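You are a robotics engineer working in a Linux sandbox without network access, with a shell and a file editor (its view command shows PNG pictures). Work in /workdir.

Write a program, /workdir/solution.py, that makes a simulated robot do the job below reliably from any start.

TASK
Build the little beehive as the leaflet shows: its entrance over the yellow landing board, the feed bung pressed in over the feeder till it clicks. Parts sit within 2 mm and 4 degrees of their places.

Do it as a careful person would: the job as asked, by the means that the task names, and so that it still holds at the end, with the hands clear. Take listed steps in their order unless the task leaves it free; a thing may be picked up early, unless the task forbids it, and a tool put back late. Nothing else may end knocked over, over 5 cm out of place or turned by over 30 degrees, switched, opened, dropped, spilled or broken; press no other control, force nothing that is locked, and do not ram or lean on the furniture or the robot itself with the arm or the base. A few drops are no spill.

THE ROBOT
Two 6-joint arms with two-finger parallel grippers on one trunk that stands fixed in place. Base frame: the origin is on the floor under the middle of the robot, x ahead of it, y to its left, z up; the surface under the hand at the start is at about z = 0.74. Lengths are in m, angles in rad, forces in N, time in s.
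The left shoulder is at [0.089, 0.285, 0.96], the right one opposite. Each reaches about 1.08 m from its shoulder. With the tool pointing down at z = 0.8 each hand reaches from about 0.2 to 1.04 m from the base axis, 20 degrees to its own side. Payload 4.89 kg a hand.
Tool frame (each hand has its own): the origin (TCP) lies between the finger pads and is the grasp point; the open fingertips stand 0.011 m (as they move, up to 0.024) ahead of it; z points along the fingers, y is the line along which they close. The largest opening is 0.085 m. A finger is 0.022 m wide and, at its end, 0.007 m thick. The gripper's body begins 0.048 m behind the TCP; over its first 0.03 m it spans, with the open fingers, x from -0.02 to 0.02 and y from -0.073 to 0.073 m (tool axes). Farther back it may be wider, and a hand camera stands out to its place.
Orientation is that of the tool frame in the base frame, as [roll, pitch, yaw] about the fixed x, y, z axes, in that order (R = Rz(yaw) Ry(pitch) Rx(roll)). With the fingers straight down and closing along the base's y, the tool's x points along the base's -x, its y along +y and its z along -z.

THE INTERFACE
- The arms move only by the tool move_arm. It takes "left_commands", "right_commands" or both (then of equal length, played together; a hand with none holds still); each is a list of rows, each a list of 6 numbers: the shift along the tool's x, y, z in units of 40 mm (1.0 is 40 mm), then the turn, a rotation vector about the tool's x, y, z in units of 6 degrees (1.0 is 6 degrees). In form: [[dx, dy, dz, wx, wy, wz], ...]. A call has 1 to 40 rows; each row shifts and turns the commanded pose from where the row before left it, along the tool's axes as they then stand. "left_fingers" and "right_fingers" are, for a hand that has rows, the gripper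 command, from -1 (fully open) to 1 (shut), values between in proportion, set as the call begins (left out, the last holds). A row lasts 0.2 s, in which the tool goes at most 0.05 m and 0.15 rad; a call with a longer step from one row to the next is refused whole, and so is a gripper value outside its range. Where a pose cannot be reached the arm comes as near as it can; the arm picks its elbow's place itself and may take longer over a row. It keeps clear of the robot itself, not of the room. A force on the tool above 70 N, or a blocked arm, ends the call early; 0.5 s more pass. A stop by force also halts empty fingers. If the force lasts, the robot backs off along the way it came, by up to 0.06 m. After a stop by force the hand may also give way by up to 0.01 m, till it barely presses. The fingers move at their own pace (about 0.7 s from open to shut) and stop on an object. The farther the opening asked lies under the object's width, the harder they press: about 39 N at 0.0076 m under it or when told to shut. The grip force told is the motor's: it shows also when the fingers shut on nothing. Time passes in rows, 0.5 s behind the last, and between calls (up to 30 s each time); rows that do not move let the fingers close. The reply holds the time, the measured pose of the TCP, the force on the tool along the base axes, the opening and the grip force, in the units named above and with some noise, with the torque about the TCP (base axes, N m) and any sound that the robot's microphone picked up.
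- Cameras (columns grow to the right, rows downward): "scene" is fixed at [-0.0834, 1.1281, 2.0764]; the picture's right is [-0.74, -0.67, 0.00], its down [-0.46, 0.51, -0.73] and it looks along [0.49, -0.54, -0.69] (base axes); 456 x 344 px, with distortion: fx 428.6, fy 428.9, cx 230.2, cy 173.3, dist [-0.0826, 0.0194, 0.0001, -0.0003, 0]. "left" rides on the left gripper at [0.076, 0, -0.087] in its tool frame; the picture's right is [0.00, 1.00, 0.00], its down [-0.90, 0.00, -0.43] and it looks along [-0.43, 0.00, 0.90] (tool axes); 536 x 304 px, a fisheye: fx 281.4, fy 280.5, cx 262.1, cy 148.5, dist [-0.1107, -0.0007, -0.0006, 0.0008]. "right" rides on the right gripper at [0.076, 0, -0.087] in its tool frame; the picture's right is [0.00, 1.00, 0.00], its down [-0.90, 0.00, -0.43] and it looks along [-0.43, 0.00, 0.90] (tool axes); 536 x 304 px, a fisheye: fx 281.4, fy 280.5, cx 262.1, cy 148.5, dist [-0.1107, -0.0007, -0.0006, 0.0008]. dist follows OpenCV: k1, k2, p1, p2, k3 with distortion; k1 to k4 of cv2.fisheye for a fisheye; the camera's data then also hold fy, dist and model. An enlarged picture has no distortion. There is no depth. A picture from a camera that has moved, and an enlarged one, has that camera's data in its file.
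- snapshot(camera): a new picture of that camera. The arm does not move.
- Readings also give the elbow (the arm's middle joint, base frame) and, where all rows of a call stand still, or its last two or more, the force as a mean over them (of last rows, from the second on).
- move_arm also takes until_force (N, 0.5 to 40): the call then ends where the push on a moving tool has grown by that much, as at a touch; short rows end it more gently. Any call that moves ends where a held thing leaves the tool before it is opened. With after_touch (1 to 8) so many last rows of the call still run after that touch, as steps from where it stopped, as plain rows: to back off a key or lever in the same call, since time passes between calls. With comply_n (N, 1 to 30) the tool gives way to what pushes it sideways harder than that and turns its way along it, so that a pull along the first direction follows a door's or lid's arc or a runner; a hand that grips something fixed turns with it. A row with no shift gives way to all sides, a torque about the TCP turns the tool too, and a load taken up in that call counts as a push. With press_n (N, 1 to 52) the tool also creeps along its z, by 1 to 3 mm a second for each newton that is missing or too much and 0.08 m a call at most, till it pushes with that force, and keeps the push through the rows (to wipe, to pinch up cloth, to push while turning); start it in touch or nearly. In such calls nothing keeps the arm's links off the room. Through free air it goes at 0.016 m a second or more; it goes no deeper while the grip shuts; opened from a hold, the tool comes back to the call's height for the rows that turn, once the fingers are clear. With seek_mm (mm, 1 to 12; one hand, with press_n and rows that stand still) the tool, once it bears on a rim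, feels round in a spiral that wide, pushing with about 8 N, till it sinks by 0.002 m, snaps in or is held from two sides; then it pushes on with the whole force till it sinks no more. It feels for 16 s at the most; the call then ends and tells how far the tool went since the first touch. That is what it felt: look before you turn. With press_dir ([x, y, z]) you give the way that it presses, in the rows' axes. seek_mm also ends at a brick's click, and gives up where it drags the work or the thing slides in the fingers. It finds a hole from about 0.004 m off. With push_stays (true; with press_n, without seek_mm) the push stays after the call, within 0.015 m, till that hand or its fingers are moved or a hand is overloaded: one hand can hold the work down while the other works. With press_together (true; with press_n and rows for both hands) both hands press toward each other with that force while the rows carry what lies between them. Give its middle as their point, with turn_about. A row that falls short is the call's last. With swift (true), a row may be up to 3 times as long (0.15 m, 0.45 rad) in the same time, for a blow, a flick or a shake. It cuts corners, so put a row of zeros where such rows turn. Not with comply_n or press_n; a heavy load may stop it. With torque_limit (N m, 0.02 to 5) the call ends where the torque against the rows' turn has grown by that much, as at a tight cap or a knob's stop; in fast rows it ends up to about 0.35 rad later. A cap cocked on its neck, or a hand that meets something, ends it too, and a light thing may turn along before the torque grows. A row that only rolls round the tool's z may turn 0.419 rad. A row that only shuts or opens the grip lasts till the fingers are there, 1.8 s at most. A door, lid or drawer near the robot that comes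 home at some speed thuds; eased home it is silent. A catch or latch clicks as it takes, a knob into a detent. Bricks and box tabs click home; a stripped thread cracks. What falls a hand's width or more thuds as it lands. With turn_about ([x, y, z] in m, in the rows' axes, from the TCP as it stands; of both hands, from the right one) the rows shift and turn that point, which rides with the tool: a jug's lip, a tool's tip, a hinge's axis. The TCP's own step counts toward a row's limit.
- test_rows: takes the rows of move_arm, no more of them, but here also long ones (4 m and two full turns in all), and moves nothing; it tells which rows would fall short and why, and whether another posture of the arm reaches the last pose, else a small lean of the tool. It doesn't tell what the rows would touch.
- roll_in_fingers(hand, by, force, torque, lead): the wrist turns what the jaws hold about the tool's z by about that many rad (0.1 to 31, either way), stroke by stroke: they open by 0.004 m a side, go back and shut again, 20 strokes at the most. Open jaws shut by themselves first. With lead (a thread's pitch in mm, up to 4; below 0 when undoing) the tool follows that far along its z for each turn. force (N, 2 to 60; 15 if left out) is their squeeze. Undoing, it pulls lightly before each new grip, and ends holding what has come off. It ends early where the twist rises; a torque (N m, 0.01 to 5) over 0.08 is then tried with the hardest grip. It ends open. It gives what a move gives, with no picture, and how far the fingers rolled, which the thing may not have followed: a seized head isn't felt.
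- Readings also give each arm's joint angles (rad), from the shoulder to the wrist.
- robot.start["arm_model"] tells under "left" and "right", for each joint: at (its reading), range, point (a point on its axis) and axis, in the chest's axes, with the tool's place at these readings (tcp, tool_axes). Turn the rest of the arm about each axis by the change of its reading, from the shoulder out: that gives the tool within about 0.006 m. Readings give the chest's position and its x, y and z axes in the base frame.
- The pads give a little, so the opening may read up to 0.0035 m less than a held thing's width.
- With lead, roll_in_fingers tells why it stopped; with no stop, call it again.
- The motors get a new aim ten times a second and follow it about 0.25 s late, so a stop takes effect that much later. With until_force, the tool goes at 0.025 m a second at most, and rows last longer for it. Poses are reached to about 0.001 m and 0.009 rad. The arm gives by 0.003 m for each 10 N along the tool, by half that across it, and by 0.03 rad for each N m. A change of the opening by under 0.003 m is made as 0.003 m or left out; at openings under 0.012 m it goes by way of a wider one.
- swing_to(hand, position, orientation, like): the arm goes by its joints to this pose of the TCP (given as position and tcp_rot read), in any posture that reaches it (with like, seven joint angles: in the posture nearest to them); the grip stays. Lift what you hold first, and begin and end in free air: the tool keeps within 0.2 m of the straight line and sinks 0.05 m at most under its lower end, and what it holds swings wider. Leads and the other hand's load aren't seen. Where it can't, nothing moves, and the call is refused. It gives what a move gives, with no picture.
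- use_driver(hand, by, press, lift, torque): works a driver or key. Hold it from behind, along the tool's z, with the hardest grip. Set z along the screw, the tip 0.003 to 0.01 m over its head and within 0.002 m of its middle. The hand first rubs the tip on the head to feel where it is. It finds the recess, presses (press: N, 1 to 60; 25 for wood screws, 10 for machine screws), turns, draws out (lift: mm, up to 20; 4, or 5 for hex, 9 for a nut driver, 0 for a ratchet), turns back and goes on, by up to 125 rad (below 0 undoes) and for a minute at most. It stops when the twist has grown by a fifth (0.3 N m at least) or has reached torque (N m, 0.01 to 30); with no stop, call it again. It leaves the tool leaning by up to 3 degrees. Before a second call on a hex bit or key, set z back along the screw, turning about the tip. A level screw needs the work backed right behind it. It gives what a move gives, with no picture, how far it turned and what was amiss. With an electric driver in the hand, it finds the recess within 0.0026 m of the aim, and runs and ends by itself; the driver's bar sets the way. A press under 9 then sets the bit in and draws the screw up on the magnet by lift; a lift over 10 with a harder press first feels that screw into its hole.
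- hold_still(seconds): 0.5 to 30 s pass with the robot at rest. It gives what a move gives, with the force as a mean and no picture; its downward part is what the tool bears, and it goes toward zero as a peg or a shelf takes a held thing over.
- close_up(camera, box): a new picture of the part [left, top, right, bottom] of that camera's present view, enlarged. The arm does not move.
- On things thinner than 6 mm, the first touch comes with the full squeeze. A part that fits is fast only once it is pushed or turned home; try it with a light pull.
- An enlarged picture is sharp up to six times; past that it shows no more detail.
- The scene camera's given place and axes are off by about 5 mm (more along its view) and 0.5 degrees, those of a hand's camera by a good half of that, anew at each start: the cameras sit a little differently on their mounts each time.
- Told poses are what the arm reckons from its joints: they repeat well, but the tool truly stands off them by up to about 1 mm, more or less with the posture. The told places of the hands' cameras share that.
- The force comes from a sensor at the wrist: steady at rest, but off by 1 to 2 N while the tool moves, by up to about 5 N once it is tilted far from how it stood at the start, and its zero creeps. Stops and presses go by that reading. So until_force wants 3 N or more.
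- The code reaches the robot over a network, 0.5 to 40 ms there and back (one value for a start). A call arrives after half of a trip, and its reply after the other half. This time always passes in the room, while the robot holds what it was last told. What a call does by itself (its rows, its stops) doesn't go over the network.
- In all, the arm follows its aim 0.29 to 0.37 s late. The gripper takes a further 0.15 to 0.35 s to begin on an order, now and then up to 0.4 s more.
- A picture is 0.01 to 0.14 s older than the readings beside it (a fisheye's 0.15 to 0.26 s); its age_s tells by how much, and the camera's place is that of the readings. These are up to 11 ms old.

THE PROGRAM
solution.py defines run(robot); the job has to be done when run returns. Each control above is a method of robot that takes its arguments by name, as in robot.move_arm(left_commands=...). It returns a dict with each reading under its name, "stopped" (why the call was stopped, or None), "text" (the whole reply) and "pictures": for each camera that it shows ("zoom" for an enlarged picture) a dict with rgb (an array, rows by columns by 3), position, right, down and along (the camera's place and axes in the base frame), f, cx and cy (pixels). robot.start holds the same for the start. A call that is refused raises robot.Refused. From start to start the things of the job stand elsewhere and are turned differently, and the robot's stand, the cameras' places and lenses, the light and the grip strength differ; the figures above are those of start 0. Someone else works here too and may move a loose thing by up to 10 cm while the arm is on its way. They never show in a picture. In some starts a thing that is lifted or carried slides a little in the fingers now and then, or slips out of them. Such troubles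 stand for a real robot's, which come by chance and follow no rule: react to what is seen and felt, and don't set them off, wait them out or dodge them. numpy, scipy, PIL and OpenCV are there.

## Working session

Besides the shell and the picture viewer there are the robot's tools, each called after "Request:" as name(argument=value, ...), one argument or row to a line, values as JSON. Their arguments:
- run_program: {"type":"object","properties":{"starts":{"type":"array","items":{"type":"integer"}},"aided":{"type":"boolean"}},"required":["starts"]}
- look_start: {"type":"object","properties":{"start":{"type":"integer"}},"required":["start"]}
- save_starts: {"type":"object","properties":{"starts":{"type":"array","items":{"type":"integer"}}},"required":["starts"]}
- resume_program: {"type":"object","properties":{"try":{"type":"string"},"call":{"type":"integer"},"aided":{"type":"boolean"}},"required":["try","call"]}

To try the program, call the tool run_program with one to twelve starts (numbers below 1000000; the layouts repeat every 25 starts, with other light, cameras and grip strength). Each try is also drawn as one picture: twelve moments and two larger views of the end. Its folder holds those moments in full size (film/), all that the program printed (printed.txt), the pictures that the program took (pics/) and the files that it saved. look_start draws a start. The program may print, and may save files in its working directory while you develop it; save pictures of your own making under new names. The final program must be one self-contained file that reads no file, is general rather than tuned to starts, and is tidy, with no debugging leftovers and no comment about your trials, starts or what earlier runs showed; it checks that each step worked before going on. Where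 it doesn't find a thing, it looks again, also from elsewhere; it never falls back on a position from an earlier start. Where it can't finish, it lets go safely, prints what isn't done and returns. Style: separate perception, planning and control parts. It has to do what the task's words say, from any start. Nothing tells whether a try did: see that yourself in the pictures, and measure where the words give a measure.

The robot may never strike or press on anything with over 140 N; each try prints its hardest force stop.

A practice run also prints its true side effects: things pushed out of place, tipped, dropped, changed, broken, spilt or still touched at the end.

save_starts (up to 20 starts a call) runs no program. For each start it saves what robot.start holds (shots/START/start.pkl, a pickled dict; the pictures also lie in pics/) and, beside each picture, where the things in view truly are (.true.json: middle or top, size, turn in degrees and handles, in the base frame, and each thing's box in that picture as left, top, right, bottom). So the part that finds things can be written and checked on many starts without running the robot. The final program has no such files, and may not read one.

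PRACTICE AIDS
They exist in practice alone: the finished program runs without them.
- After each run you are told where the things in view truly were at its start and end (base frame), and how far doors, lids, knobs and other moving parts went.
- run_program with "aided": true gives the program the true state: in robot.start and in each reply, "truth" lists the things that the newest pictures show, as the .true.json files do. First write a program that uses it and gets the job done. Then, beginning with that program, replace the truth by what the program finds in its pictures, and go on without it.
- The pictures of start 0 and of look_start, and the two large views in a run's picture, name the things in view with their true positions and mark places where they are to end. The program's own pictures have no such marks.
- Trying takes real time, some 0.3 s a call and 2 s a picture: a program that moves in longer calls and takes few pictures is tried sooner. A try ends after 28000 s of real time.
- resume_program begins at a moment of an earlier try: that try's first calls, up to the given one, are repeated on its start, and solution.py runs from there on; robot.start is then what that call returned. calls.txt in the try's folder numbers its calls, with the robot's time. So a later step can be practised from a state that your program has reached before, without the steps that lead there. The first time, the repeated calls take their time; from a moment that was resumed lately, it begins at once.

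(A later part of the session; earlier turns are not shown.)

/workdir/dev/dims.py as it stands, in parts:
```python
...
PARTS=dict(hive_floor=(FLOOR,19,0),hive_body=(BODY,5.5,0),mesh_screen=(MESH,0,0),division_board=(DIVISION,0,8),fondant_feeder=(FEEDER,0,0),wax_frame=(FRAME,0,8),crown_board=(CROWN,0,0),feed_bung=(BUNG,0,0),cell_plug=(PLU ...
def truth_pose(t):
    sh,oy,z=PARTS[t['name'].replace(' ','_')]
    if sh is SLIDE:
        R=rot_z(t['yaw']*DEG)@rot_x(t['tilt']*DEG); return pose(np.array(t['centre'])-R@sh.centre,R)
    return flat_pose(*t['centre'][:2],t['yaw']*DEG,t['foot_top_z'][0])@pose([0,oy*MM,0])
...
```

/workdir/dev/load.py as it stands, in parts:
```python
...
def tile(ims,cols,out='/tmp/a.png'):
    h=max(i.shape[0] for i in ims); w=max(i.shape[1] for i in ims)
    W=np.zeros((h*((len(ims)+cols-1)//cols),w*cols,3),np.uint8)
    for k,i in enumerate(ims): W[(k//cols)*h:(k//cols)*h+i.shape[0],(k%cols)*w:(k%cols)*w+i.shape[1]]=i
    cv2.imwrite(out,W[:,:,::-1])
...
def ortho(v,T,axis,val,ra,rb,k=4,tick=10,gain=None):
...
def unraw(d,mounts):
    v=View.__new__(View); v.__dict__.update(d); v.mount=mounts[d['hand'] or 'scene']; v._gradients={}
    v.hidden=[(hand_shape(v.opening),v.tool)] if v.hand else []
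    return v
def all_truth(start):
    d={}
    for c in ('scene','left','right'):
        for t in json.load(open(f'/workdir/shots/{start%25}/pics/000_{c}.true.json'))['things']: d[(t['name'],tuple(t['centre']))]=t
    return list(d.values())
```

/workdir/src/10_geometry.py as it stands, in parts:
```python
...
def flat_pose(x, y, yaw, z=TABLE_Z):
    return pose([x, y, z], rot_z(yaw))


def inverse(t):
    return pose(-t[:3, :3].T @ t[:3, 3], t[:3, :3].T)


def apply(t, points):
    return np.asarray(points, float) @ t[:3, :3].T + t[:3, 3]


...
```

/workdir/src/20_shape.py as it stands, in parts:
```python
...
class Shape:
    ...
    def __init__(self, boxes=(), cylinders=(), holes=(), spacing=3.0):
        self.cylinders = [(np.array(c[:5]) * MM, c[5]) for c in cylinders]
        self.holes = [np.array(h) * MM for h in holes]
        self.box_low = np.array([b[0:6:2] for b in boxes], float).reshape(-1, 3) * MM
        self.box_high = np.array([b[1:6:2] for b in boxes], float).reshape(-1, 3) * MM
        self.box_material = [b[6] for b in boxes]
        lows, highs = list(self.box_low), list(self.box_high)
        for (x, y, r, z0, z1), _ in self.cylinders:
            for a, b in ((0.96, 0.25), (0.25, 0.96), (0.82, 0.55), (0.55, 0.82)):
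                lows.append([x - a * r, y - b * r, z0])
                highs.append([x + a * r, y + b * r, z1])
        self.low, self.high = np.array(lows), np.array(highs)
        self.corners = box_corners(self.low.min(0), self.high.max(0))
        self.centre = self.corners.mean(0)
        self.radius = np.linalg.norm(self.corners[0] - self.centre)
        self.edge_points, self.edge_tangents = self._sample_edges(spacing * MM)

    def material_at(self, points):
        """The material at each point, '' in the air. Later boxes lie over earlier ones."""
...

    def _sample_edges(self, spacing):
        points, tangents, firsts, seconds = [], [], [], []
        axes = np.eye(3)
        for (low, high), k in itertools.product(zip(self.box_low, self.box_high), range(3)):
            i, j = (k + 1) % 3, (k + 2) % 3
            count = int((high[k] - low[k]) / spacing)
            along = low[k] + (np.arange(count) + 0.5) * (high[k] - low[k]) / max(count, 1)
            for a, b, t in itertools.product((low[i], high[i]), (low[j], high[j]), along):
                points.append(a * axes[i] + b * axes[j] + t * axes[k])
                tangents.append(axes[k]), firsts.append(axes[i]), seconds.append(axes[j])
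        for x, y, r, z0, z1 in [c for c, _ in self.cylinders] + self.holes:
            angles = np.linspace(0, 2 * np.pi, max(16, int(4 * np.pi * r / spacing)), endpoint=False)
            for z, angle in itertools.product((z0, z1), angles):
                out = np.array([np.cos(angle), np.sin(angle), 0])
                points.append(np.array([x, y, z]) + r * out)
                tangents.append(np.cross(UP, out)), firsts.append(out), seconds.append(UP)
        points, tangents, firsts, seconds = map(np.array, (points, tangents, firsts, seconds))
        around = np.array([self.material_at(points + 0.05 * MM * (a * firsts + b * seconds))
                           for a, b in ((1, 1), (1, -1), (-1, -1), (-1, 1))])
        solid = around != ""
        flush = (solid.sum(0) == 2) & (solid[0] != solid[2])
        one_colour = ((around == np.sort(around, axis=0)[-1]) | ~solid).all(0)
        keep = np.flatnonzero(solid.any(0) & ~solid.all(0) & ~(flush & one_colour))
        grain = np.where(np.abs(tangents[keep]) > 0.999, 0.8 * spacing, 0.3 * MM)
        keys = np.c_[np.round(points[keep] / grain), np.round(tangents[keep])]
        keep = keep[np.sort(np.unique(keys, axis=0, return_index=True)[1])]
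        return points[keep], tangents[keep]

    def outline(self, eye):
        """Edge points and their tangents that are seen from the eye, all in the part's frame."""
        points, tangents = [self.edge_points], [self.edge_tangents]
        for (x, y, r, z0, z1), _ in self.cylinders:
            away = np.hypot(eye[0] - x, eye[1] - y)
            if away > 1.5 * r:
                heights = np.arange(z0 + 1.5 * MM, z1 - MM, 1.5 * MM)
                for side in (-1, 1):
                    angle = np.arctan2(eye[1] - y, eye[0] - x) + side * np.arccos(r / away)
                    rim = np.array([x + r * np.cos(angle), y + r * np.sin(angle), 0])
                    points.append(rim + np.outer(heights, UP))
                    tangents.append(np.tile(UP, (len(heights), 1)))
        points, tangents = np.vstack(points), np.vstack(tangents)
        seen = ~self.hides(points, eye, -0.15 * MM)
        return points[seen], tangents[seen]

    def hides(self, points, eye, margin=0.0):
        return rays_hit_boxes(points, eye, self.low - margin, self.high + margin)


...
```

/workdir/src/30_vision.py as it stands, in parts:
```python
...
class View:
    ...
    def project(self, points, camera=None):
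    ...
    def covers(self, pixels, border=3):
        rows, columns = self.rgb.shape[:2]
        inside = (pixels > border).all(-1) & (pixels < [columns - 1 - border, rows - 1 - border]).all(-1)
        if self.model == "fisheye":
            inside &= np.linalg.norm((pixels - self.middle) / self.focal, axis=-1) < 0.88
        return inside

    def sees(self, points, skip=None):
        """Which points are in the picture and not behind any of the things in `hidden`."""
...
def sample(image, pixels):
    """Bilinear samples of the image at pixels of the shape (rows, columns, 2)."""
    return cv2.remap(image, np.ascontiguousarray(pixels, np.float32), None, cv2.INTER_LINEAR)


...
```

```bash
cd /workdir; cat dev/load.py dev/dims.py dev/calib0.py dev/exp_head.py dev/mont.py; cat solution.py
```

```text
import glob, pickle, json, sys, os
_src=''.join(open(f).read() for f in sorted(glob.glob('/workdir/src/*.py')))
exec(compile(_src,'solution','exec'),globals())
def overlay(view,items,scale=1,col=(0,255,0)):
    im=np.ascontiguousarray(np.clip(view.rgb*(110/view.rgb.mean()),0,255).astype(np.uint8))
    if scale!=1: im=cv2.resize(im,None,fx=scale,fy=scale,interpolation=cv2.INTER_CUBIC)
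    for shape,place in items:
        p,_=shape.outline(apply(inverse(place),view.eye))
        p=apply(place,p); p=p[view.sees(p,skip=shape)]
        for q in (view.project(p)+0.5)*scale-0.5:
            cv2.circle(im,(int(q[0]*16),int(q[1]*16)),12,col,-1,cv2.LINE_AA,4)
    return im
def tile(ims,cols,out='/tmp/a.png'):
    h=max(i.shape[0] for i in ims); w=max(i.shape[1] for i in ims)
    W=np.zeros((h*((len(ims)+cols-1)//cols),w*cols,3),np.uint8)
    for k,i in enumerate(ims): W[(k//cols)*h:(k//cols)*h+i.shape[0],(k%cols)*w:(k%cols)*w+i.shape[1]]=i
    cv2.imwrite(out,W[:,:,::-1])
def getview(run,name,cal=None):
    cal=cal or pickle.load(open(f'/workdir/runs/{run}/cal.pkl','rb'))
    z=pickle.load(open(f'/workdir/runs/{run}/{name}.pkl','rb'))
    v=View(z,[cal[z['hand']]],z['hand']); v.truth=z.get('truth'); v.z=z
    return v,cal.get(name.rsplit('_',1)[0])
def ortho(v,T,axis,val,ra,rb,k=4,tick=10,gain=None):
    ia,ib=[i for i in range(3) if i!=axis]
    A,B=np.meshgrid(np.arange(ra[0],ra[1],1/k),np.arange(rb[1],rb[0],-1/k))
    P=np.zeros(A.shape+(3,)); P[...,ia]=A; P[...,ib]=B; P[...,axis]=val
    im=cv2.remap(v.rgb,v.project(apply(T,P*MM)).astype(np.float32),None,cv2.INTER_CUBIC)
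    im=np.clip(im*(gain or 120/v.rgb.mean()),0,255).astype(np.uint8); o=im.copy()
    for a in range(int(np.ceil(ra[0]/tick))*tick,ra[1],tick):
        x=int((a-ra[0])*k); cv2.line(o,(x,0),(x,9999),(0,255,255),1); 
    for b in range(int(np.ceil(rb[0]/tick))*tick,rb[1],tick):
        y=int((rb[1]-b)*k); cv2.line(o,(0,y),(9999,y),(0,255,255),1)
    im=cv2.addWeighted(im,0.8,o,0.2,0)
    for a in range(int(np.ceil(ra[0]/tick))*tick,ra[1],tick): cv2.putText(im,str(a),(int((a-ra[0])*k)-8,12),0,0.35,(255,255,255),1)
    for b in range(int(np.ceil(rb[0]/tick))*tick,rb[1],tick): cv2.putText(im,str(b),(2,int((rb[1]-b)*k)+4),0,0.35,(255,255,255),1)
    return im
def unraw(d,mounts):
    v=View.__new__(View); v.__dict__.update(d); v.mount=mounts[d['hand'] or 'scene']; v._gradients={}
    v.hidden=[(hand_shape(v.opening),v.tool)] if v.hand else []
    return v
def all_truth(start):
    d={}
    for c in ('scene','left','right'):
        for t in json.load(open(f'/workdir/shots/{start%25}/pics/000_{c}.true.json'))['things']: d[(t['name'],tuple(t['centre']))]=t
    return list(d.values())
from load import *
def views_of(run,name):
    return [getview(run,os.path.basename(f)[:-4])[0] for f in sorted(glob.glob(f'/workdir/runs/{run}/{name}_*.pkl'))]
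def dims(shape,groups,spread=0.8*MM):
    keys={}; rows=[]
    for T,vs in groups:
        for v in vs:
            e=EdgeProfiles(v,shape,T,3*MM)
            tg,w,s=e.pull(np.zeros(len(e.points)),spread)
            for _ in range(3): tg,w,s=e.pull(tg,spread*0.7)
            J=[((v.project(apply(T,e.points+d))-e.pixels)*e.normals).sum(1)/0.01 for d in np.eye(3)*1e-5]
            for i,(p,t) in enumerate(zip(e.points,e.tangents)):
                r={}
                circ=[c for c in [c for c,_ in shape.cylinders]+shape.holes if abs(np.hypot(*(p[:2]-c[:2]))-c[2])<1e-6 and c[3]-1e-6<p[2]<c[4]+1e-6]
                if circ:
                    c=circ[0]; o=(p[:2]-c[:2])/c[2]; n=round(c[2]/MM,1)
                    r={('r',n):J[0][i]*o[0]+J[1][i]*o[1],('cx',n):J[0][i],('cy',n):J[1][i]}
                    if abs(t[2])<0.5: r[('z',round(p[2]/MM,1))]=J[2][i]
                else:
                    for a in range(3):
                        if abs(t[a])<0.5: r[('xyz'[a],round(p[a]/MM,1))]=J[a][i]
                for k in r: keys.setdefault(k,len(keys))
                rows.append((r,tg[i],w[i]**2/e.scale**2*1e6))
    A=np.zeros((len(rows),len(keys))); b=np.array([r[1] for r in rows]); w=np.array([r[2] for r in rows])
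    for i,r in enumerate(rows):
        for k,v in r[0].items(): A[i,keys[k]]=v
    N=(A.T*w)@A+np.eye(len(keys))*0.3; x=np.linalg.solve(N,(A.T*w)@b); sd=np.sqrt(np.diag(np.linalg.inv(N)))
    for ax in ('x','y','z','r','cx','cy'):
        l=[f"{k[1]:g}{x[i]:+.1f}{'?' if sd[i]>0.35 else ''}" for k,i in sorted(keys.items()) if k[0]==ax and sd[i]<0.9]
        if l: print('  ',ax,' '.join(l))
PARTS=dict(hive_floor=(FLOOR,19,0),hive_body=(BODY,5.5,0),mesh_screen=(MESH,0,0),division_board=(DIVISION,0,8),fondant_feeder=(FEEDER,0,0),wax_frame=(FRAME,0,8),crown_board=(CROWN,0,0),feed_bung=(BUNG,0,0),cell_plug=(PLUG,0,0),hive_roof=(ROOF,0,0),entrance_slide=(SLIDE,0,0))
def truth_pose(t):
    sh,oy,z=PARTS[t['name'].replace(' ','_')]
    if sh is SLIDE:
        R=rot_z(t['yaw']*DEG)@rot_x(t['tilt']*DEG); return pose(np.array(t['centre'])-R@sh.centre,R)
    return flat_pose(*t['centre'][:2],t['yaw']*DEG,t['foot_top_z'][0])@pose([0,oy*MM,0])
if __name__=='__main__':
    ims=[]
    for n in sys.argv[1:] or PARTS:
        sh=PARTS[n][0]; G=[]
        for run in ('006_start21','005_start4'):
            vs=views_of(run,n); T0=truth_pose(vs[0].truth)
            T,s=fit_pose(sh,T0,vs,ANY_WAY if sh is SLIDE else STANDING); G.append((T,vs))
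            print(n,round(s,2),((T-T0)[:3,3]/MM).round(1),(rot_vector(T[:3,:3]@T0[:3,:3].T)/DEG).round(1))
        dims(sh,G)
        ims+=[overlay(v,[(sh,G[0][0])]) for v in G[0][1][1:4]]
    tile(ims,3)
from load import *
from scipy.optimize import least_squares
run=sys.argv[1]
S={'hive_roof':(Shape([(-106,106,-76,76,0,0.01,'a')][:0]+[(-106,106,-76,76,20,20.01,'a')]),0),
 'crown_board':(Shape([(-97,97,-67,67,0,30,'a')]),0),'fondant_feeder':(Shape([(-19,19,-52,52,0,96,'a')]),0),
 'hive_body':(Shape([(-97,97,-67,67,0,110,'a')]),5.5),'hive_floor':(Shape([(-97,97,-67,67,0,14,'a')]),19),
 'mesh_screen':(Shape([(-50,50,-28,28,0,3,'a')]),0),'division_board':(Shape([(-3,3,-54,54,40,105,'a')]),0),
 'wax_frame':(Shape([(-9,9,-60.5,60.5,80,89,'a')]),0),'feed_bung':(Shape(cylinders=[(0,0,18,12,27,'a')]),0),'cell_plug':(Shape(cylinders=[(0,0,11,17,35,'a')]),0)}
del S['hive_roof']
out={}
for hand in HANDS:
    mount=[np.eye(4)]; objs=[]
    for n,(sh,oy) in S.items():
        vs=[]
        for f in sorted(glob.glob(f'{run}/{n}_*.pkl')):
            z=pickle.load(open(f,'rb'))
            if z['hand']==hand: vs.append(View(z,mount)); t=z['truth']
        if vs: objs.append([n,sh,flat_pose(*t['centre'][:2],t['yaw']*DEG)@pose([0,oy*MM,0]),vs])
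    T0=[o[2].copy() for o in objs]
    for reach,spread in [(10,5),(10,4),(8,3),(6,2),(4,1.5),(3,1),(2,.6),(2,.5)]:
        P=[[EdgeProfiles(v,o[1],o[2],reach*MM) for v in o[3]] for o in objs]
        def state(x): return mount[0]@pose(x[:3],rot(x[3:6])),[nudged(o[2],np.array([x[6+3*i],x[7+3*i],0,0,0,x[8+3*i]])) for i,o in enumerate(objs)]
        x=np.zeros(6+3*len(objs))
        for it in range(3):
            m,Ts=state(x); tg=[[p.pull(p.moved(T,p.view.told@m),spread*MM) for p in ps] for ps,T in zip(P,Ts)]
            def res(x):
                m,Ts=state(x)
                return np.concatenate([(p.moved(T,p.view.told@m)-g[0])*np.sqrt(g[1])/g[2] for ps,T,gs in zip(P,Ts,tg) for p,g in zip(ps,gs)]+[(T[:2,3]-t0[:2,3])/0.0002 for T,t0 in zip(Ts,T0)]+[x*10])
            x=least_squares(res,x,max_nfev=2,x_scale=1e-3).x
        mount[0],Ts=state(x)
        for o,T in zip(objs,Ts): o[2]=T
    print(hand,(mount[0][:3,3]/MM).round(2),(rot_vector(mount[0][:3,:3])/DEG).round(2))
    for o,t0,ps in zip(objs,T0,P): print('  ',o[0],((o[2]-t0)[:2,3]/MM).round(2),round(yaw_of(o[2])/DEG,2),[round(p.support(o[2]).mean(),2) for p in ps]); out[o[0]]=o[2]
    out[hand]=mount[0]
pickle.dump(out,open(f'{run}/cal.pkl','wb'))
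import sys; sys.path.insert(0,'/workdir/dev')
from load import *
from dims import truth_pose
def tru(robot,arms,name,cam='scene'):
    r=robot.snapshot(camera=cam); return [t for t in r['truth'] if t['name']==name]
def T0(name,k=0):
    start=int(os.getcwd().split('start')[-1])%25; d={}
    for c in ('scene','left','right'):
        for t in json.load(open(f'/workdir/shots/{start}/pics/000_{c}.true.json'))['things']: d[(t['name'],tuple(t['centre']))]=t
    return truth_pose([t for t in d.values() if t['name']==name][k])
def grip_pose(x,y,ztip,yaw,width,tilt=0):
    R=rot_z(yaw*DEG)@TOOL_DOWN@rot_y(tilt*DEG)
    return pose(np.array([x,y,ztip])*MM-R[:,2]*fingertip_ahead(width*MM),R)
def show(arms,h,tag=''):
    s=arms.state; print(tag,s['clock'],s[h+'_position'],s[h+'_tcp_rot'],'F',s[h+'_force'],s[h+'_ft_torque'],'w',s[h+'_opening'],s[h+'_grasp_force'],s['stopped'],[l for l in s['text'].split('\n') if l.split(':')[0] not in s])
def keep(v,name): cv2.imwrite(name+'.png',v.rgb[:,:,::-1])
def look_pose(target,dist,az,tilt):
    Rc=rot_z(az*DEG)@rot_y(-tilt*DEG)@TOOL_DOWN@rot_z(90*DEG)
    return pose(np.array(target)-dist*Rc[:,2],Rc)@inverse(CAMERA_IN_TOOL)
def raw(v): return dict(told=v.told,focal=v.focal,middle=v.middle,model=v.model,dist=v.dist,rgb=v.rgb,hand=v.hand,tool=v.tool,opening=v.opening)
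import sys
from PIL import Image, ImageDraw
def mont(files,cols,size=None,out='/tmp/a.png'):
    ims=[Image.open(f).convert('RGB') for f in files]
    w=size or max(i.width for i in ims)
    ims=[i.resize((w,int(i.height*w/i.width)),Image.LANCZOS) if size else i for i in ims]
    h=max(i.height for i in ims)
    W=Image.new('RGB',(w*cols,h*((len(ims)+cols-1)//cols)))
    for k,(i,f) in enumerate(zip(ims,files)):
        ImageDraw.Draw(i).text((4,4),f.split('/')[-1],fill=(255,255,0)); W.paste(i,((k%cols)*w,(k//cols)*h))
    W.save(out)
if __name__=='__main__':
    mont(sys.argv[3:],int(sys.argv[1]),int(sys.argv[2]) or None)
import sys; sys.path.insert(0,'/workdir/dev')
from load import *
from dims import truth_pose
def tru(robot,arms,name,cam='scene'):
    r=robot.snapshot(camera=cam); return [t for t in r['truth'] if t['name']==name]
def T0(name,k=0):
    start=int(os.getcwd().split('start')[-1])%25; d={}
    for c in ('scene','left','right'):
        for t in json.load(open(f'/workdir/shots/{start}/pics/000_{c}.true.json'))['things']: d[(t['name'],tuple(t['centre']))]=t
    return truth_pose([t for t in d.values() if t['name']==name][k])
def grip_pose(x,y,ztip,yaw,width,tilt=0):
    R=rot_z(yaw*DEG)@TOOL_DOWN@rot_y(tilt*DEG)
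    return pose(np.array([x,y,ztip])*MM-R[:,2]*fingertip_ahead(width*MM),R)
def show(arms,h,tag=''):
    s=arms.state; print(tag,s['clock'],s[h+'_position'],s[h+'_tcp_rot'],'F',s[h+'_force'],s[h+'_ft_torque'],'w',s[h+'_opening'],s[h+'_grasp_force'],s['stopped'],[l for l in s['text'].split('\n') if l.split(':')[0] not in s])
def keep(v,name): cv2.imwrite(name+'.png',v.rgb[:,:,::-1])
def look_pose(target,dist,az,tilt):
    Rc=rot_z(az*DEG)@rot_y(-tilt*DEG)@TOOL_DOWN@rot_z(90*DEG)
    return pose(np.array(target)-dist*Rc[:,2],Rc)@inverse(CAMERA_IN_TOOL)
def raw(v): return dict(told=v.told,focal=v.focal,middle=v.middle,model=v.model,dist=v.dist,rgb=v.rgb,hand=v.hand,tool=v.tool,opening=v.opening)
def run(robot):
    a=Arms(robot); out={'survey':[],'cal':[]}
    for (x,tilt,z),yl,yr in (((0.65,0,1.08),0.45,-0.15),((0.65,0,1.08),0.15,-0.45),((0.86,6,1.07),0.16,-0.45),((0.86,6,1.07),0.45,-0.16)):
        R=rot_y(-tilt*DEG)@TOOL_DOWN
        a.move_both({'left':pose([x,yl,z],R),'right':pose([x,yr,z],R)})
        for h in HANDS: out['survey'].append(raw(a.picture(h)))
    F=T0('wax frame',1); C=T0('crown board')
    for az,dist,tilt in ((80,0.24,15),(0,0.36,35),(-80,0.24,15)):
        t={'left':look_pose(apply(F,[0,0,0.08]),dist,az,tilt),'right':look_pose(apply(C,[0,0,0.03]),dist,az,tilt)}
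        a.move_both(t)
        out['cal'].append(raw(a.picture('left',apply(F,FRAME.corners*[11,1,1]))))
        out['cal'].append(raw(a.picture('right',apply(C,CROWN.corners))))
    pickle.dump(out,open('data.pkl','wb'))
```

```bash
cd /workdir/dev; cat > /tmp/v.py <<'E'
from load import *
m={c:[np.eye(4)] for c in ('left','right','scene')}
d=pickle.load(open('/workdir/runs/010_start5/data.pkl','rb'))
vs=[unraw(x,m) for x in d['survey']]
tile([v.rgb for v in vs],3)
print(all_truth(5)[0])
E
PYTHONPATH=. python3 /tmp/v.py
```

```text
Traceback (most recent call last):
  File "/tmp/v.py", line 1, in <module>
    from load import *
  File "/workdir/dev/load.py", line 3, in <module>
    exec(compile(_src,'solution','exec'),globals())
    ~~~~^^^^^^^^^^^^^^^^^^^^^^^^^^^^^^^^^^^^^^^^^^^
  File "solution", line 10, in <module>
    for q in (view.project(p)+0.5)*scale-0.5:
    ^^
ModuleNotFoundError: No module named 'cv2'
```

View /tmp/a.png

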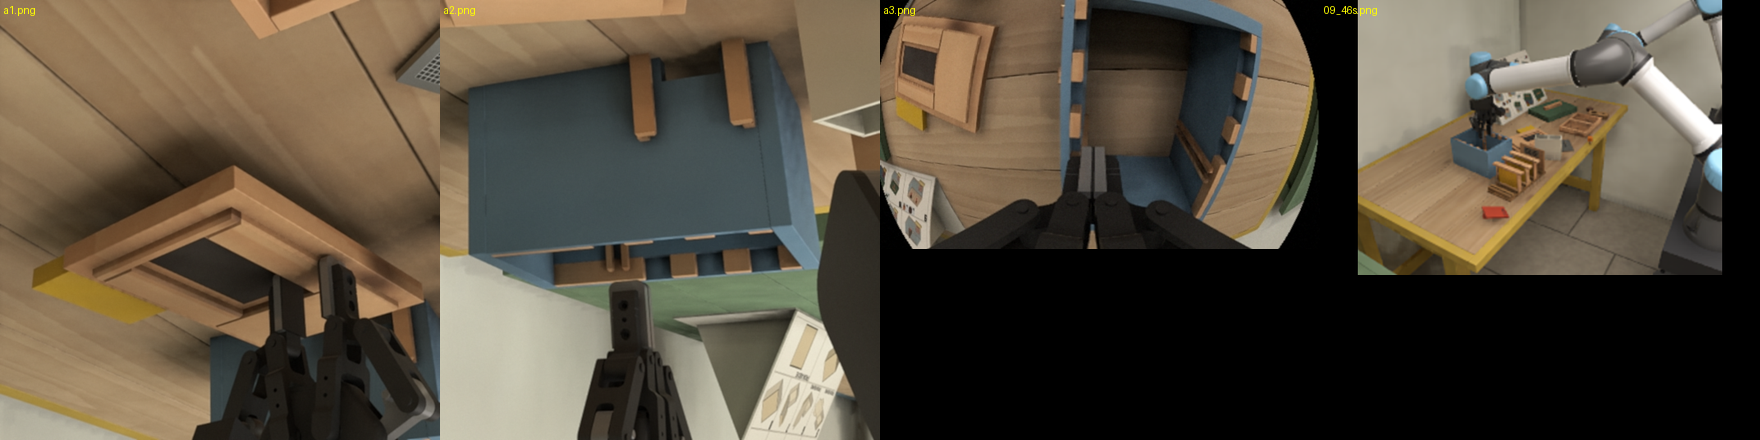

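```bash
cd /workdir/dev; echo $PYTHONPATH; cp /tmp/v.py v.py; python3 v.py
```

```text
{'name': 'hive floor', 'centre': [0.858, -0.071, 0.75], 'size': [0.194, 0.172, 0.02], 'yaw': 117.0, 'tilt': 0, 'foot_top_z': [0.74, 0.76], 'box': [282, 200, 363, 276]}
```

View /tmp/a.png

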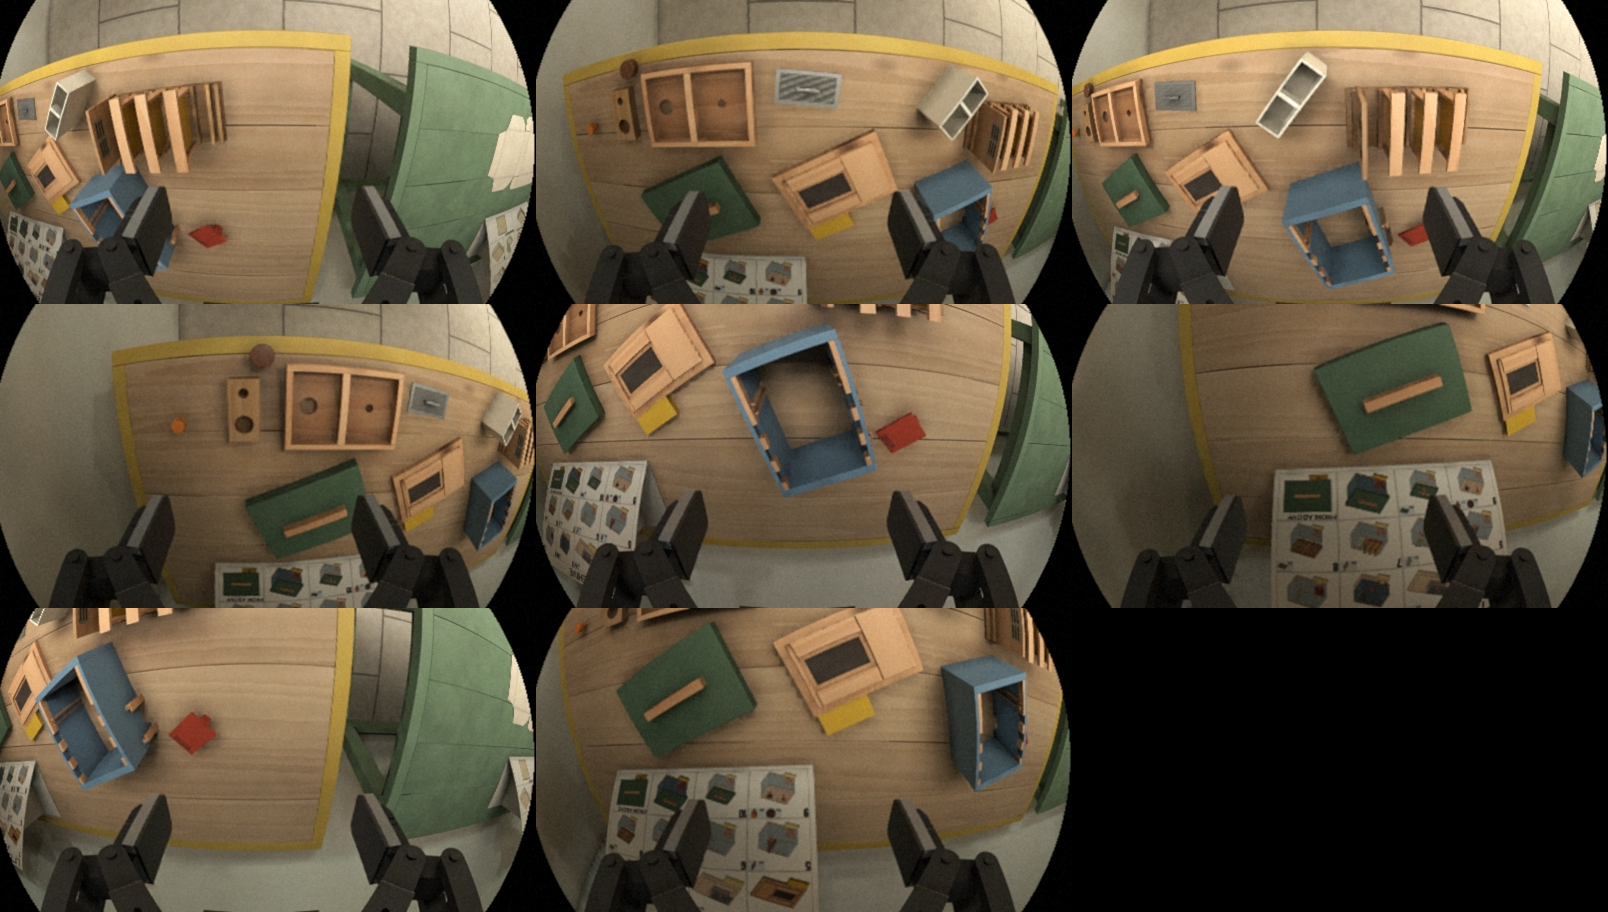

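```bash
cd /workdir/dev; cat > v.py <<'E'
from load import *
m={c:[np.eye(4)] for c in ('left','right','scene')}
ims=[]
for s in (15,17,19,6,3):
    d=pickle.load(open(f'/workdir/runs/010_start{s}/data.pkl','rb'))
    vs=[unraw(x,m) for x in d['survey']]
    ims+=[vs[i].rgb for i in (2,3,4)]
tile(ims,3)
E
python3 v.py
```

```text
(no output)
```

View /tmp/a.png

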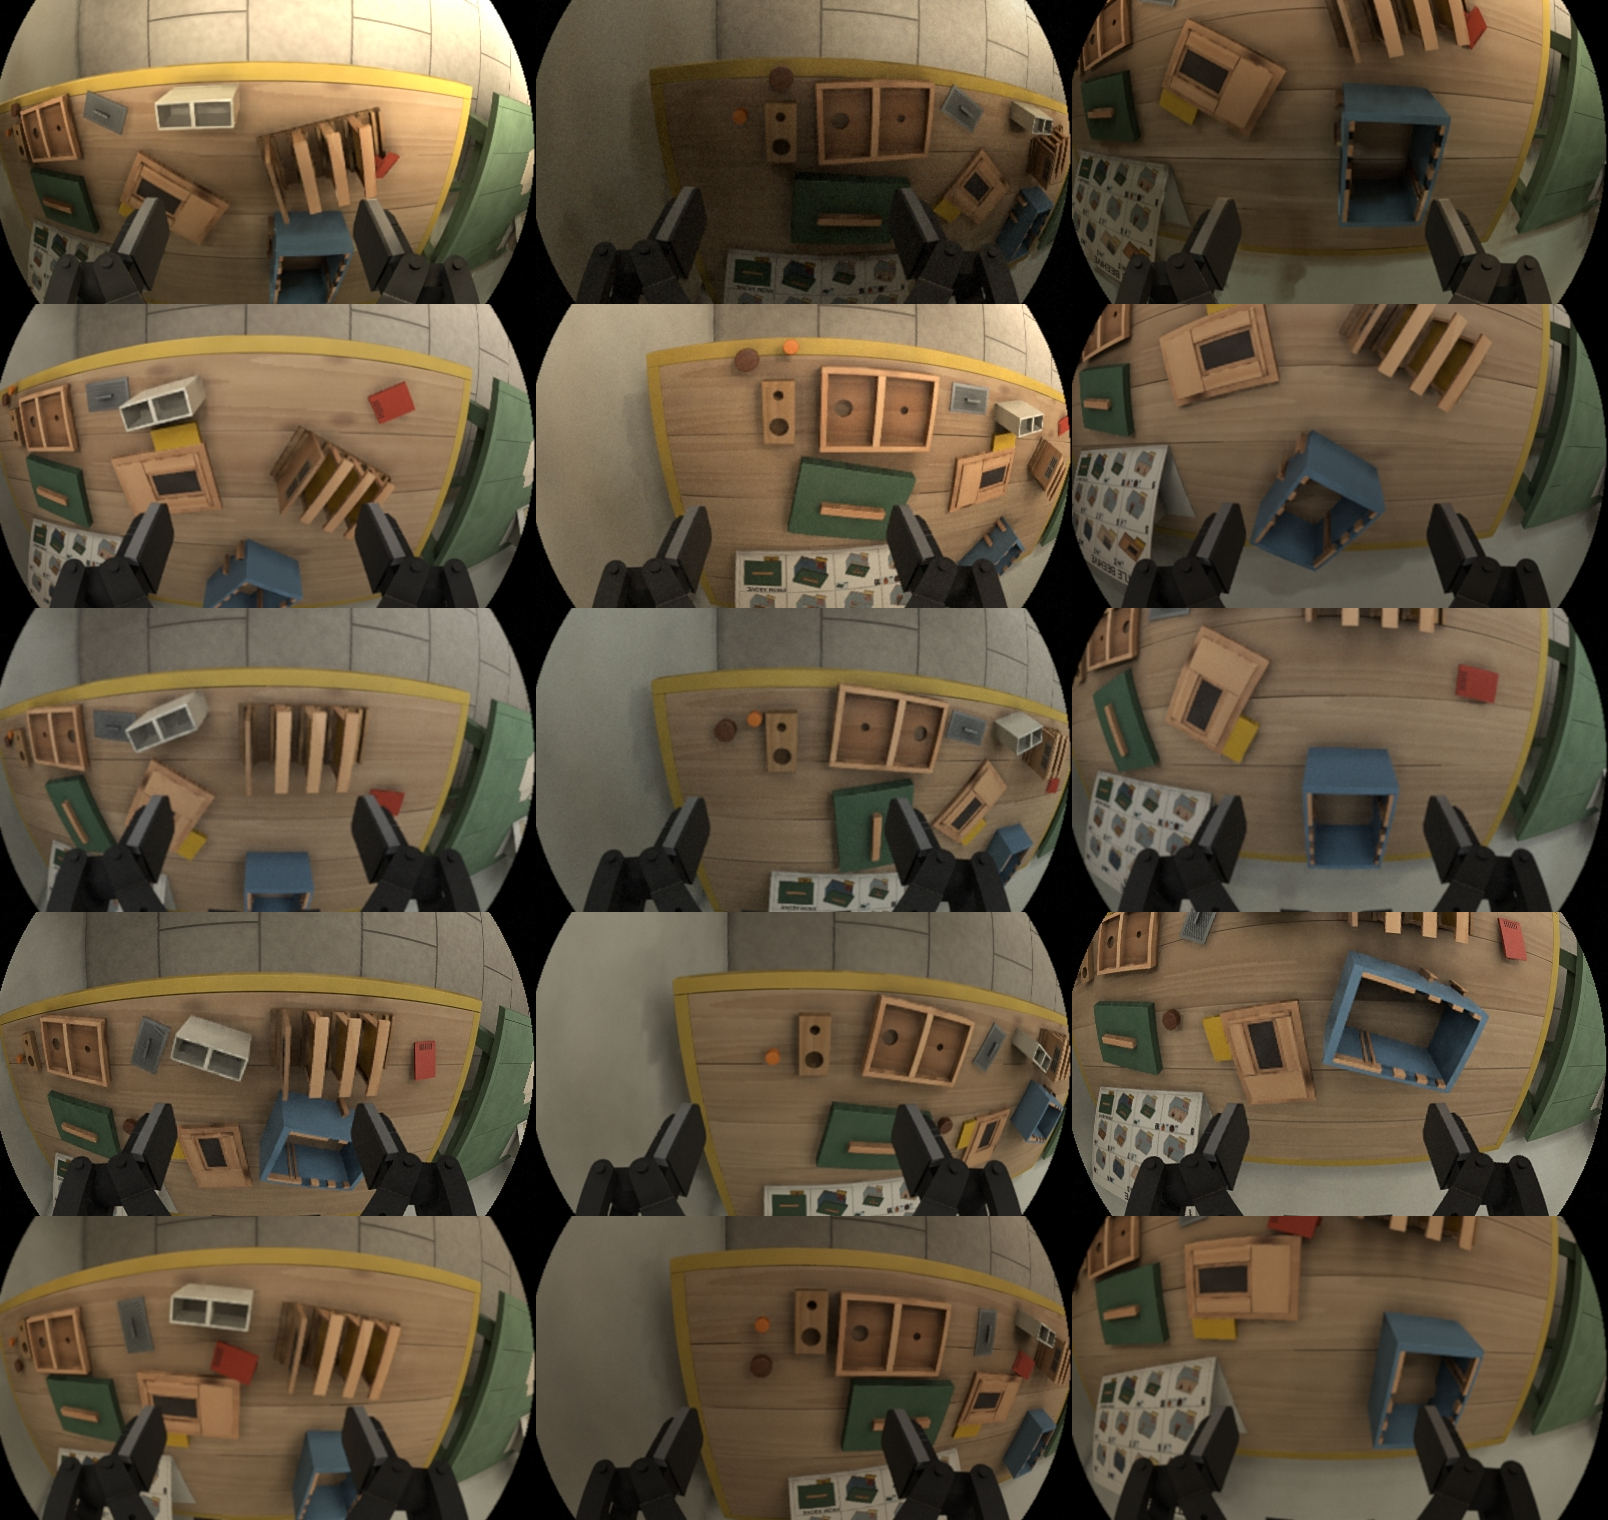

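```bash
cd /workdir; python3 - <<'E'
import re
s=open('src/20_shape.py').read()
s=s.replace('''        self.edge_points, self.edge_tangents = self._sample_edges(spacing * MM)
''','''        self.spacing = spacing * MM
''')
s=s.replace('''    def _sample_edges(self, spacing):
        points, tangents, firsts, seconds = [], [], [], []
        axes = np.eye(3)
''','''    @functools.cached_property
    def edges(self):
        """Points and tangents along the creases and the borders between colours."""
        points, tangents, firsts, seconds = [], [], [], []
        axes, spacing = np.eye(3), self.spacing
''')
s=s.replace('''    def outline(self, eye):
        """Edge points and their tangents that are seen from the eye, all in the part's frame."""
        points, tangents = [self.edge_points], [self.edge_tangents]
''','''    @functools.cached_property
    def skin(self):
        """Points spread over the faces, with their normals and materials."""
        points, normals = [], []
        for (low, high), k, sign in itertools.product(zip(self.box_low, self.box_high), range(3), (-1, 1)):
            counts = np.maximum(1, ((high - low) / (2.5 * self.spacing)).astype(int))
            ticks = [low[i] + (np.arange(counts[i]) + 0.5) * (high[i] - low[i]) / counts[i] for i in range(3)]
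            ticks[k] = [high[k] if sign > 0 else low[k]]
            points += itertools.product(*ticks)
            normals += [sign * np.eye(3)[k]] * (len(points) - len(normals))
        for ((x, y, r, z0, z1), _), angle in itertools.product(self.cylinders, np.arange(12) * np.pi / 6):
            out = np.array([np.cos(angle), np.sin(angle), 0])
            for share, z, normal in ((0.6, z1, UP), (0.6, z0, -UP), (1.0, (z0 + z1) / 2, out)):
                points.append(np.array([x, y, z]) + share * r * out)
                normals.append(normal)
        points, normals = np.array(points), np.array(normals)
        materials = self.material_at(points - 0.05 * MM * normals)
        keep = (materials != "") & (self.material_at(points + 0.05 * MM * normals) == "")
        return points[keep], normals[keep], materials[keep]

    def patches(self, eye):
        """Points on the faces that are seen from the eye, and their materials."""
        points, normals, materials = self.skin
        sight = eye - points
        seen = (sight * normals).sum(1) > 0.3 * np.linalg.norm(sight, axis=1)
        seen[seen] = ~self.hides(points[seen], eye, -0.15 * MM)
        return points[seen], materials[seen]

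    def outline(self, eye):
        """Edge points and their tangents that are seen from the eye, all in the part's frame."""
        points, tangents = [self.edges[0]], [self.edges[1]]
''')
open('src/20_shape.py','w').write(s)
E
cd dev; cat > v.py <<'E'
from load import *
from dims import truth_pose,PARTS
m={c:[np.eye(4)] for c in ('left','right','scene')}
from collections import defaultdict
st=defaultdict(list)
for s in (15,17,19,6,3,5):
    d=pickle.load(open(f'/workdir/runs/010_start{s}/data.pkl','rb'))
    vs=[unraw(x,m) for x in d['survey']]
    T=[(t['name'],PARTS[t['name'].replace(' ','_')][0],truth_pose(t)) for t in all_truth(s) if t['name'].replace(' ','_') in PARTS]
    g=np.array(list(itertools.product(np.arange(0.66,1.05,0.01),np.arange(-0.55,0.55,0.01),[0.74])))
    line=[]
    for v in vs:
        v.hidden+=[(sh,p) for _,sh,p in T]
        L=np.log(cv2.GaussianBlur(v.rgb.astype(np.float32),(0,0),1)+3)
        F=np.dstack([L[...,0]-L[...,1],L[...,1]-L[...,2],L.mean(2)])
        ok=v.covers(v.project(g)); ref=np.median(sample(F,v.project(g[ok])[None])[0],0)
        line.append(ref.round(2))
        for n,sh,p in T:
            if np.linalg.norm(v.eye[:2]-p[:2,3])>0.28: continue
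            q,mat=sh.patches(apply(inverse(p),v.eye)); q=apply(p,q); k=v.sees(q,skip=sh)
            for mm in set(mat[k]):
                st[(n,mm)].append(np.median(sample(F,v.project(q[k&(mat==mm)])[None])[0],0)-ref)
    print(s,*line[:6])
for k,v in sorted(st.items()):
    print(k[0],k[1],len(v),*[np.percentile(np.array(v)[:,i],[5,50,95]).round(2) for i in range(3)])
print([ (t['name'],t['size'],t.get('foot_top_z')) for t in all_truth(5) if t['name'].replace(' ','_') not in PARTS])
E
python3 v.py
```

```text
15 [0.24 0.38 4.34] [0.25 0.39 3.95] [0.24 0.39 4.32] [0.25 0.42 3.73] [0.24 0.38 4.12] [0.24 0.41 3.67]
17 [0.21 0.29 4.52] [0.25 0.34 4.73] [0.21 0.29 4.55] [0.24 0.34 4.66] [0.2  0.28 4.54] [0.23 0.32 4.73]
19 [0.18 0.26 4.51] [0.17 0.27 4.55] [0.18 0.25 4.49] [0.17 0.27 4.47] [0.17 0.24 4.59] [0.16 0.25 4.6 ]
6 [0.21 0.3  4.49] [0.21 0.31 4.4 ] [0.21 0.31 4.35] [0.21 0.31 4.38] [0.19 0.29 4.49] [0.2  0.31 4.47]
3 [0.23 0.35 4.43] [0.24 0.35 4.26] [0.23 0.35 4.42] [0.24 0.35 4.22] [0.22 0.34 4.38] [0.23 0.33 4.42]
5 [0.2 0.3 4.7] [0.21 0.34 4.54] [0.2  0.3  4.71] [0.21 0.34 4.41] [0.2  0.29 4.72] [0.21 0.32 4.53]
cell plug orange 6 [0.25 0.35 0.37] [0.35 0.51 0.52] [-0.13 -0.08  0.15]
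cell plug wax 3 [0.07 0.24 0.42] [0.06 0.28 0.8 ] [-0.43 -0.13 -0.1 ]
crown board wood 24 [0.07 0.12 0.14] [0.   0.06 0.11] [-0.27 -0.09  0.23]
division board black 6 [-0.    0.03  0.09] [-0.    0.09  0.2 ] [-1.19 -0.95 -0.65]
division board wood 15 [0.04 0.06 0.18] [0.   0.05 0.22] [-0.75 -0.2   0.3 ]
division board zinc 6 [0.01 0.05 0.08] [0.03 0.14 0.19] [-1.06 -0.77 -0.5 ]
entrance slide black 13 [0.48 0.62 0.7 ] [-0.11  0.01  0.07] [-0.68 -0.47 -0.12]
entrance slide red 14 [0.48 0.7  0.73] [-0.11  0.04  0.11] [-0.54 -0.33  0.02]
feed bung brown 7 [0.16 0.22 0.24] [-0.04  0.06  0.08] [-0.64 -0.44 -0.14]
fondant feeder white 13 [-0.14 -0.13 -0.11] [-0.15 -0.13 -0.09] [-0.04  0.13  0.46]
hive body blue 4 [-0.42 -0.39 -0.38] [-0.4  -0.37 -0.34] [-0.43 -0.35 -0.2 ]
hive body wood 4 [0.   0.03 0.04] [-0.07 -0.02  0.01] [-0.5  -0.02  0.02]
hive floor black 12 [-0.07 -0.06 -0.04] [-0.15 -0.14 -0.11] [-0.8  -0.66 -0.5 ]
hive floor wood 12 [0.06 0.08 0.09] [0.03 0.05 0.06] [0.14 0.26 0.46]
hive floor yellow 11 [0.04 0.05 0.07] [0.72 0.77 0.83] [-0.14  0.02  0.16]
hive roof green 12 [-0.42 -0.4  -0.37] [-0.01  0.    0.09] [-0.6  -0.38 -0.33]
hive roof wood 12 [0.03 0.1  0.13] [0.06 0.08 0.12] [-0.3   0.06  0.22]
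mesh screen grid 10 [-0.19 -0.18 -0.18] [-0.23 -0.22 -0.2 ] [-0.18 -0.04  0.28]
mesh screen steel 11 [-0.19 -0.17 -0.13] [-0.22 -0.21 -0.17] [-0.14  0.16  0.46]
wax frame wax 40 [0.14 0.18 0.24] [0.38 0.81 0.99] [-1.17 -0.91 -0.33]
wax frame wood 65 [0.03 0.07 0.11] [0.02 0.05 0.1 ] [-0.16  0.24  0.56]
[('frame rack', [0.214, 0.1, 0.022], [0.74, 0.762])]
```

```bash
cd /workdir/dev; cat > v.py <<'E'
from load import *
from dims import truth_pose,PARTS
m={c:[np.eye(4)] for c in ('left','right','scene')}
for s in (17,6,0,1,2):
  print([ (t['name'],t['centre'],t['size'],t['yaw'],t.get('foot_top_z')) for t in all_truth(s) if t['name'].replace(' ','_') not in PARTS])
s=6
d=pickle.load(open(f'/workdir/runs/010_start{s}/data.pkl','rb'))
vs=[unraw(x,m) for x in d['survey']]
tr={t['name']:t for t in all_truth(s)}
ims=[]
t=tr['frame rack']; R=flat_pose(*t['centre'][:2],t['yaw']*DEG)
ims.append(ortho(vs[0],R,2,22,(-130,130),(-80,80),k=3))
ims.append(ortho(vs[2],R,2,22,(-130,130),(-80,80),k=3))
ims.append(ortho(vs[3],flat_pose(0.73,-0.47,-90*DEG),2,24,(-130,130),(-80,80),k=3))
ims.append(cv2.resize(vs[7].rgb,None,fx=1.45,fy=1.45))
tile(ims,2)
E
python3 v.py
```

```text
[('bung block', [0.695, -0.475, 0.752], [0.048, 0.1, 0.024], -90.0, [0.74, 0.764]), ('frame rack', [0.82, 0.284, 0.751], [0.214, 0.1, 0.022], -118.0, [0.74, 0.762])]
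[('frame rack', [0.735, 0.27, 0.751], [0.214, 0.1, 0.022], -90.0, [0.74, 0.762]), ('bung block', [0.745, -0.425, 0.752], [0.048, 0.1, 0.024], -90.0, [0.74, 0.764])]
[('frame rack', [0.691, 0.331, 0.751], [0.214, 0.1, 0.022], -94.0, [0.74, 0.762]), ('bung block', [0.695, -0.325, 0.752], [0.048, 0.1, 0.024], -90.0, [0.74, 0.764])]
[('frame rack', [0.734, 0.317, 0.751], [0.214, 0.1, 0.022], -86.0, [0.74, 0.762]), ('bung block', [0.745, -0.375, 0.752], [0.048, 0.1, 0.024], -90.0, [0.74, 0.764])]
[('bung block', [0.75, -0.462, 0.752], [0.048, 0.1, 0.024], -55.0, [0.74, 0.764]), ('frame rack', [0.73, 0.235, 0.751], [0.214, 0.1, 0.022], -87.0, [0.74, 0.762])]
```

View /tmp/a.png

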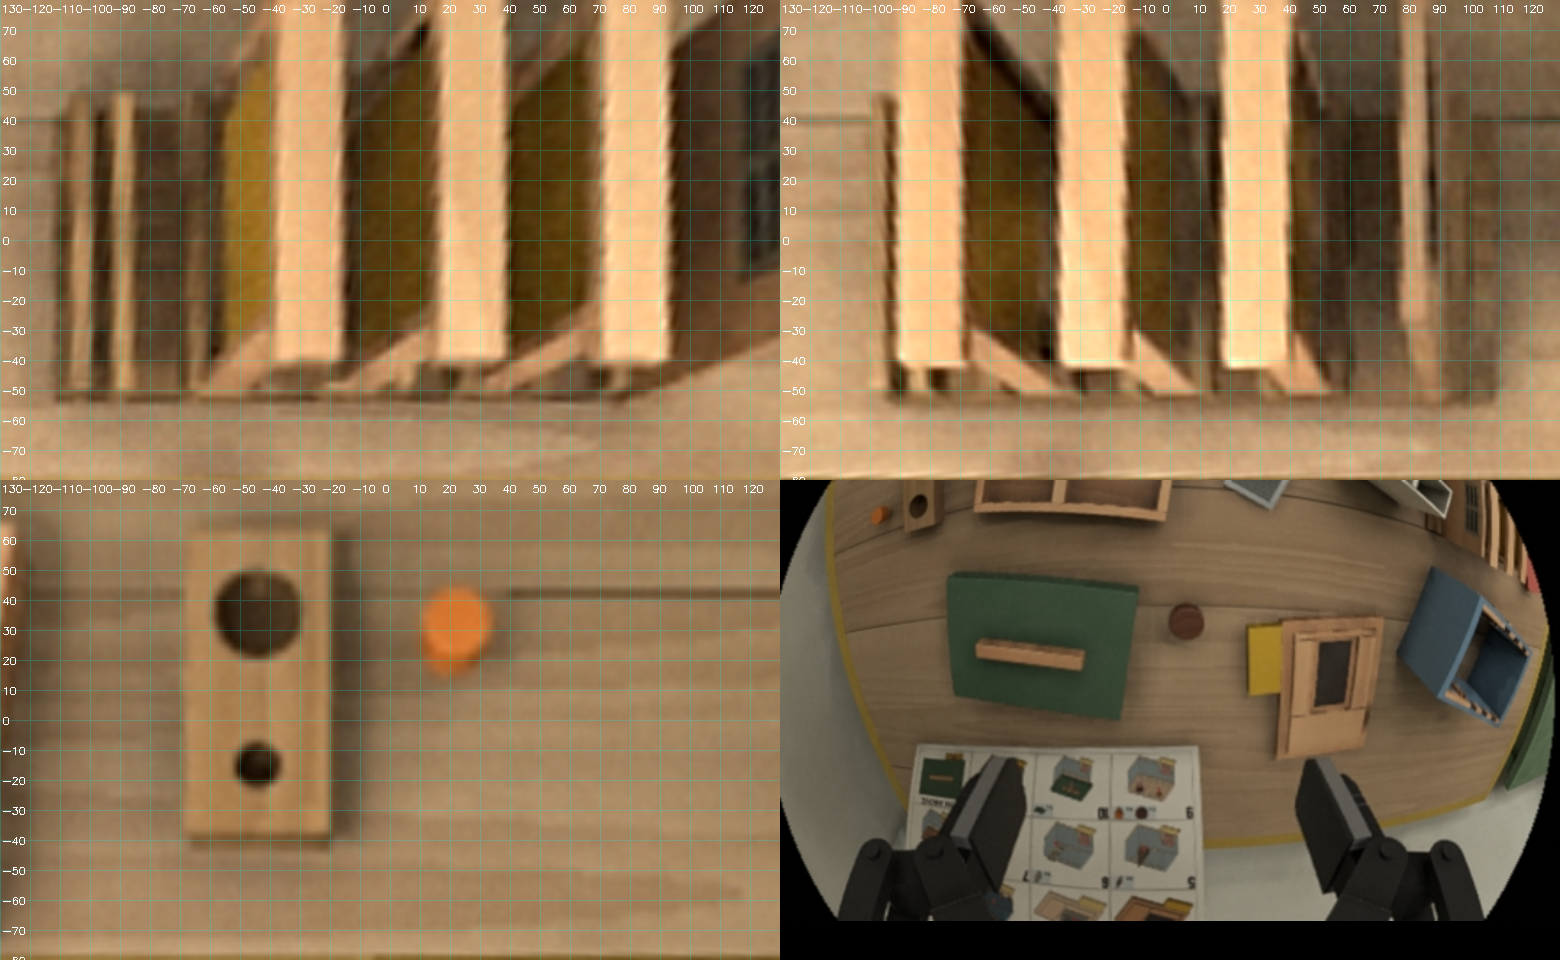

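```bash
cd /workdir/dev; grep -l -i leaflet ../shots/*/pics/*.true.json | head -3; cat > v.py <<'E'
from load import *
m={c:[np.eye(4)] for c in ('left','right','scene')}
ims=[]
for s in (6,17):
    d=pickle.load(open(f'/workdir/runs/010_start{s}/data.pkl','rb'))
    vs=[unraw(x,m) for x in d['survey']]
    for k in (5,7,4):
        ims.append(ortho(vs[k],flat_pose(0,0,0),2,0,(900,1300),(-600,100),k=1,tick=50))
tile([np.ascontiguousarray(np.rot90(i,0)) for i in ims],6)
for s in range(25):
    j=json.load(open(f'/workdir/shots/{s}/pics/000_scene.true.json'))
    for k in j:
        if k!='things': print(s,k,str(j[k])[:300])
    if s>1: break
E
python3 v.py
```

```text
0 time_s 0.0
1 time_s 0.0
2 time_s 0.0
```

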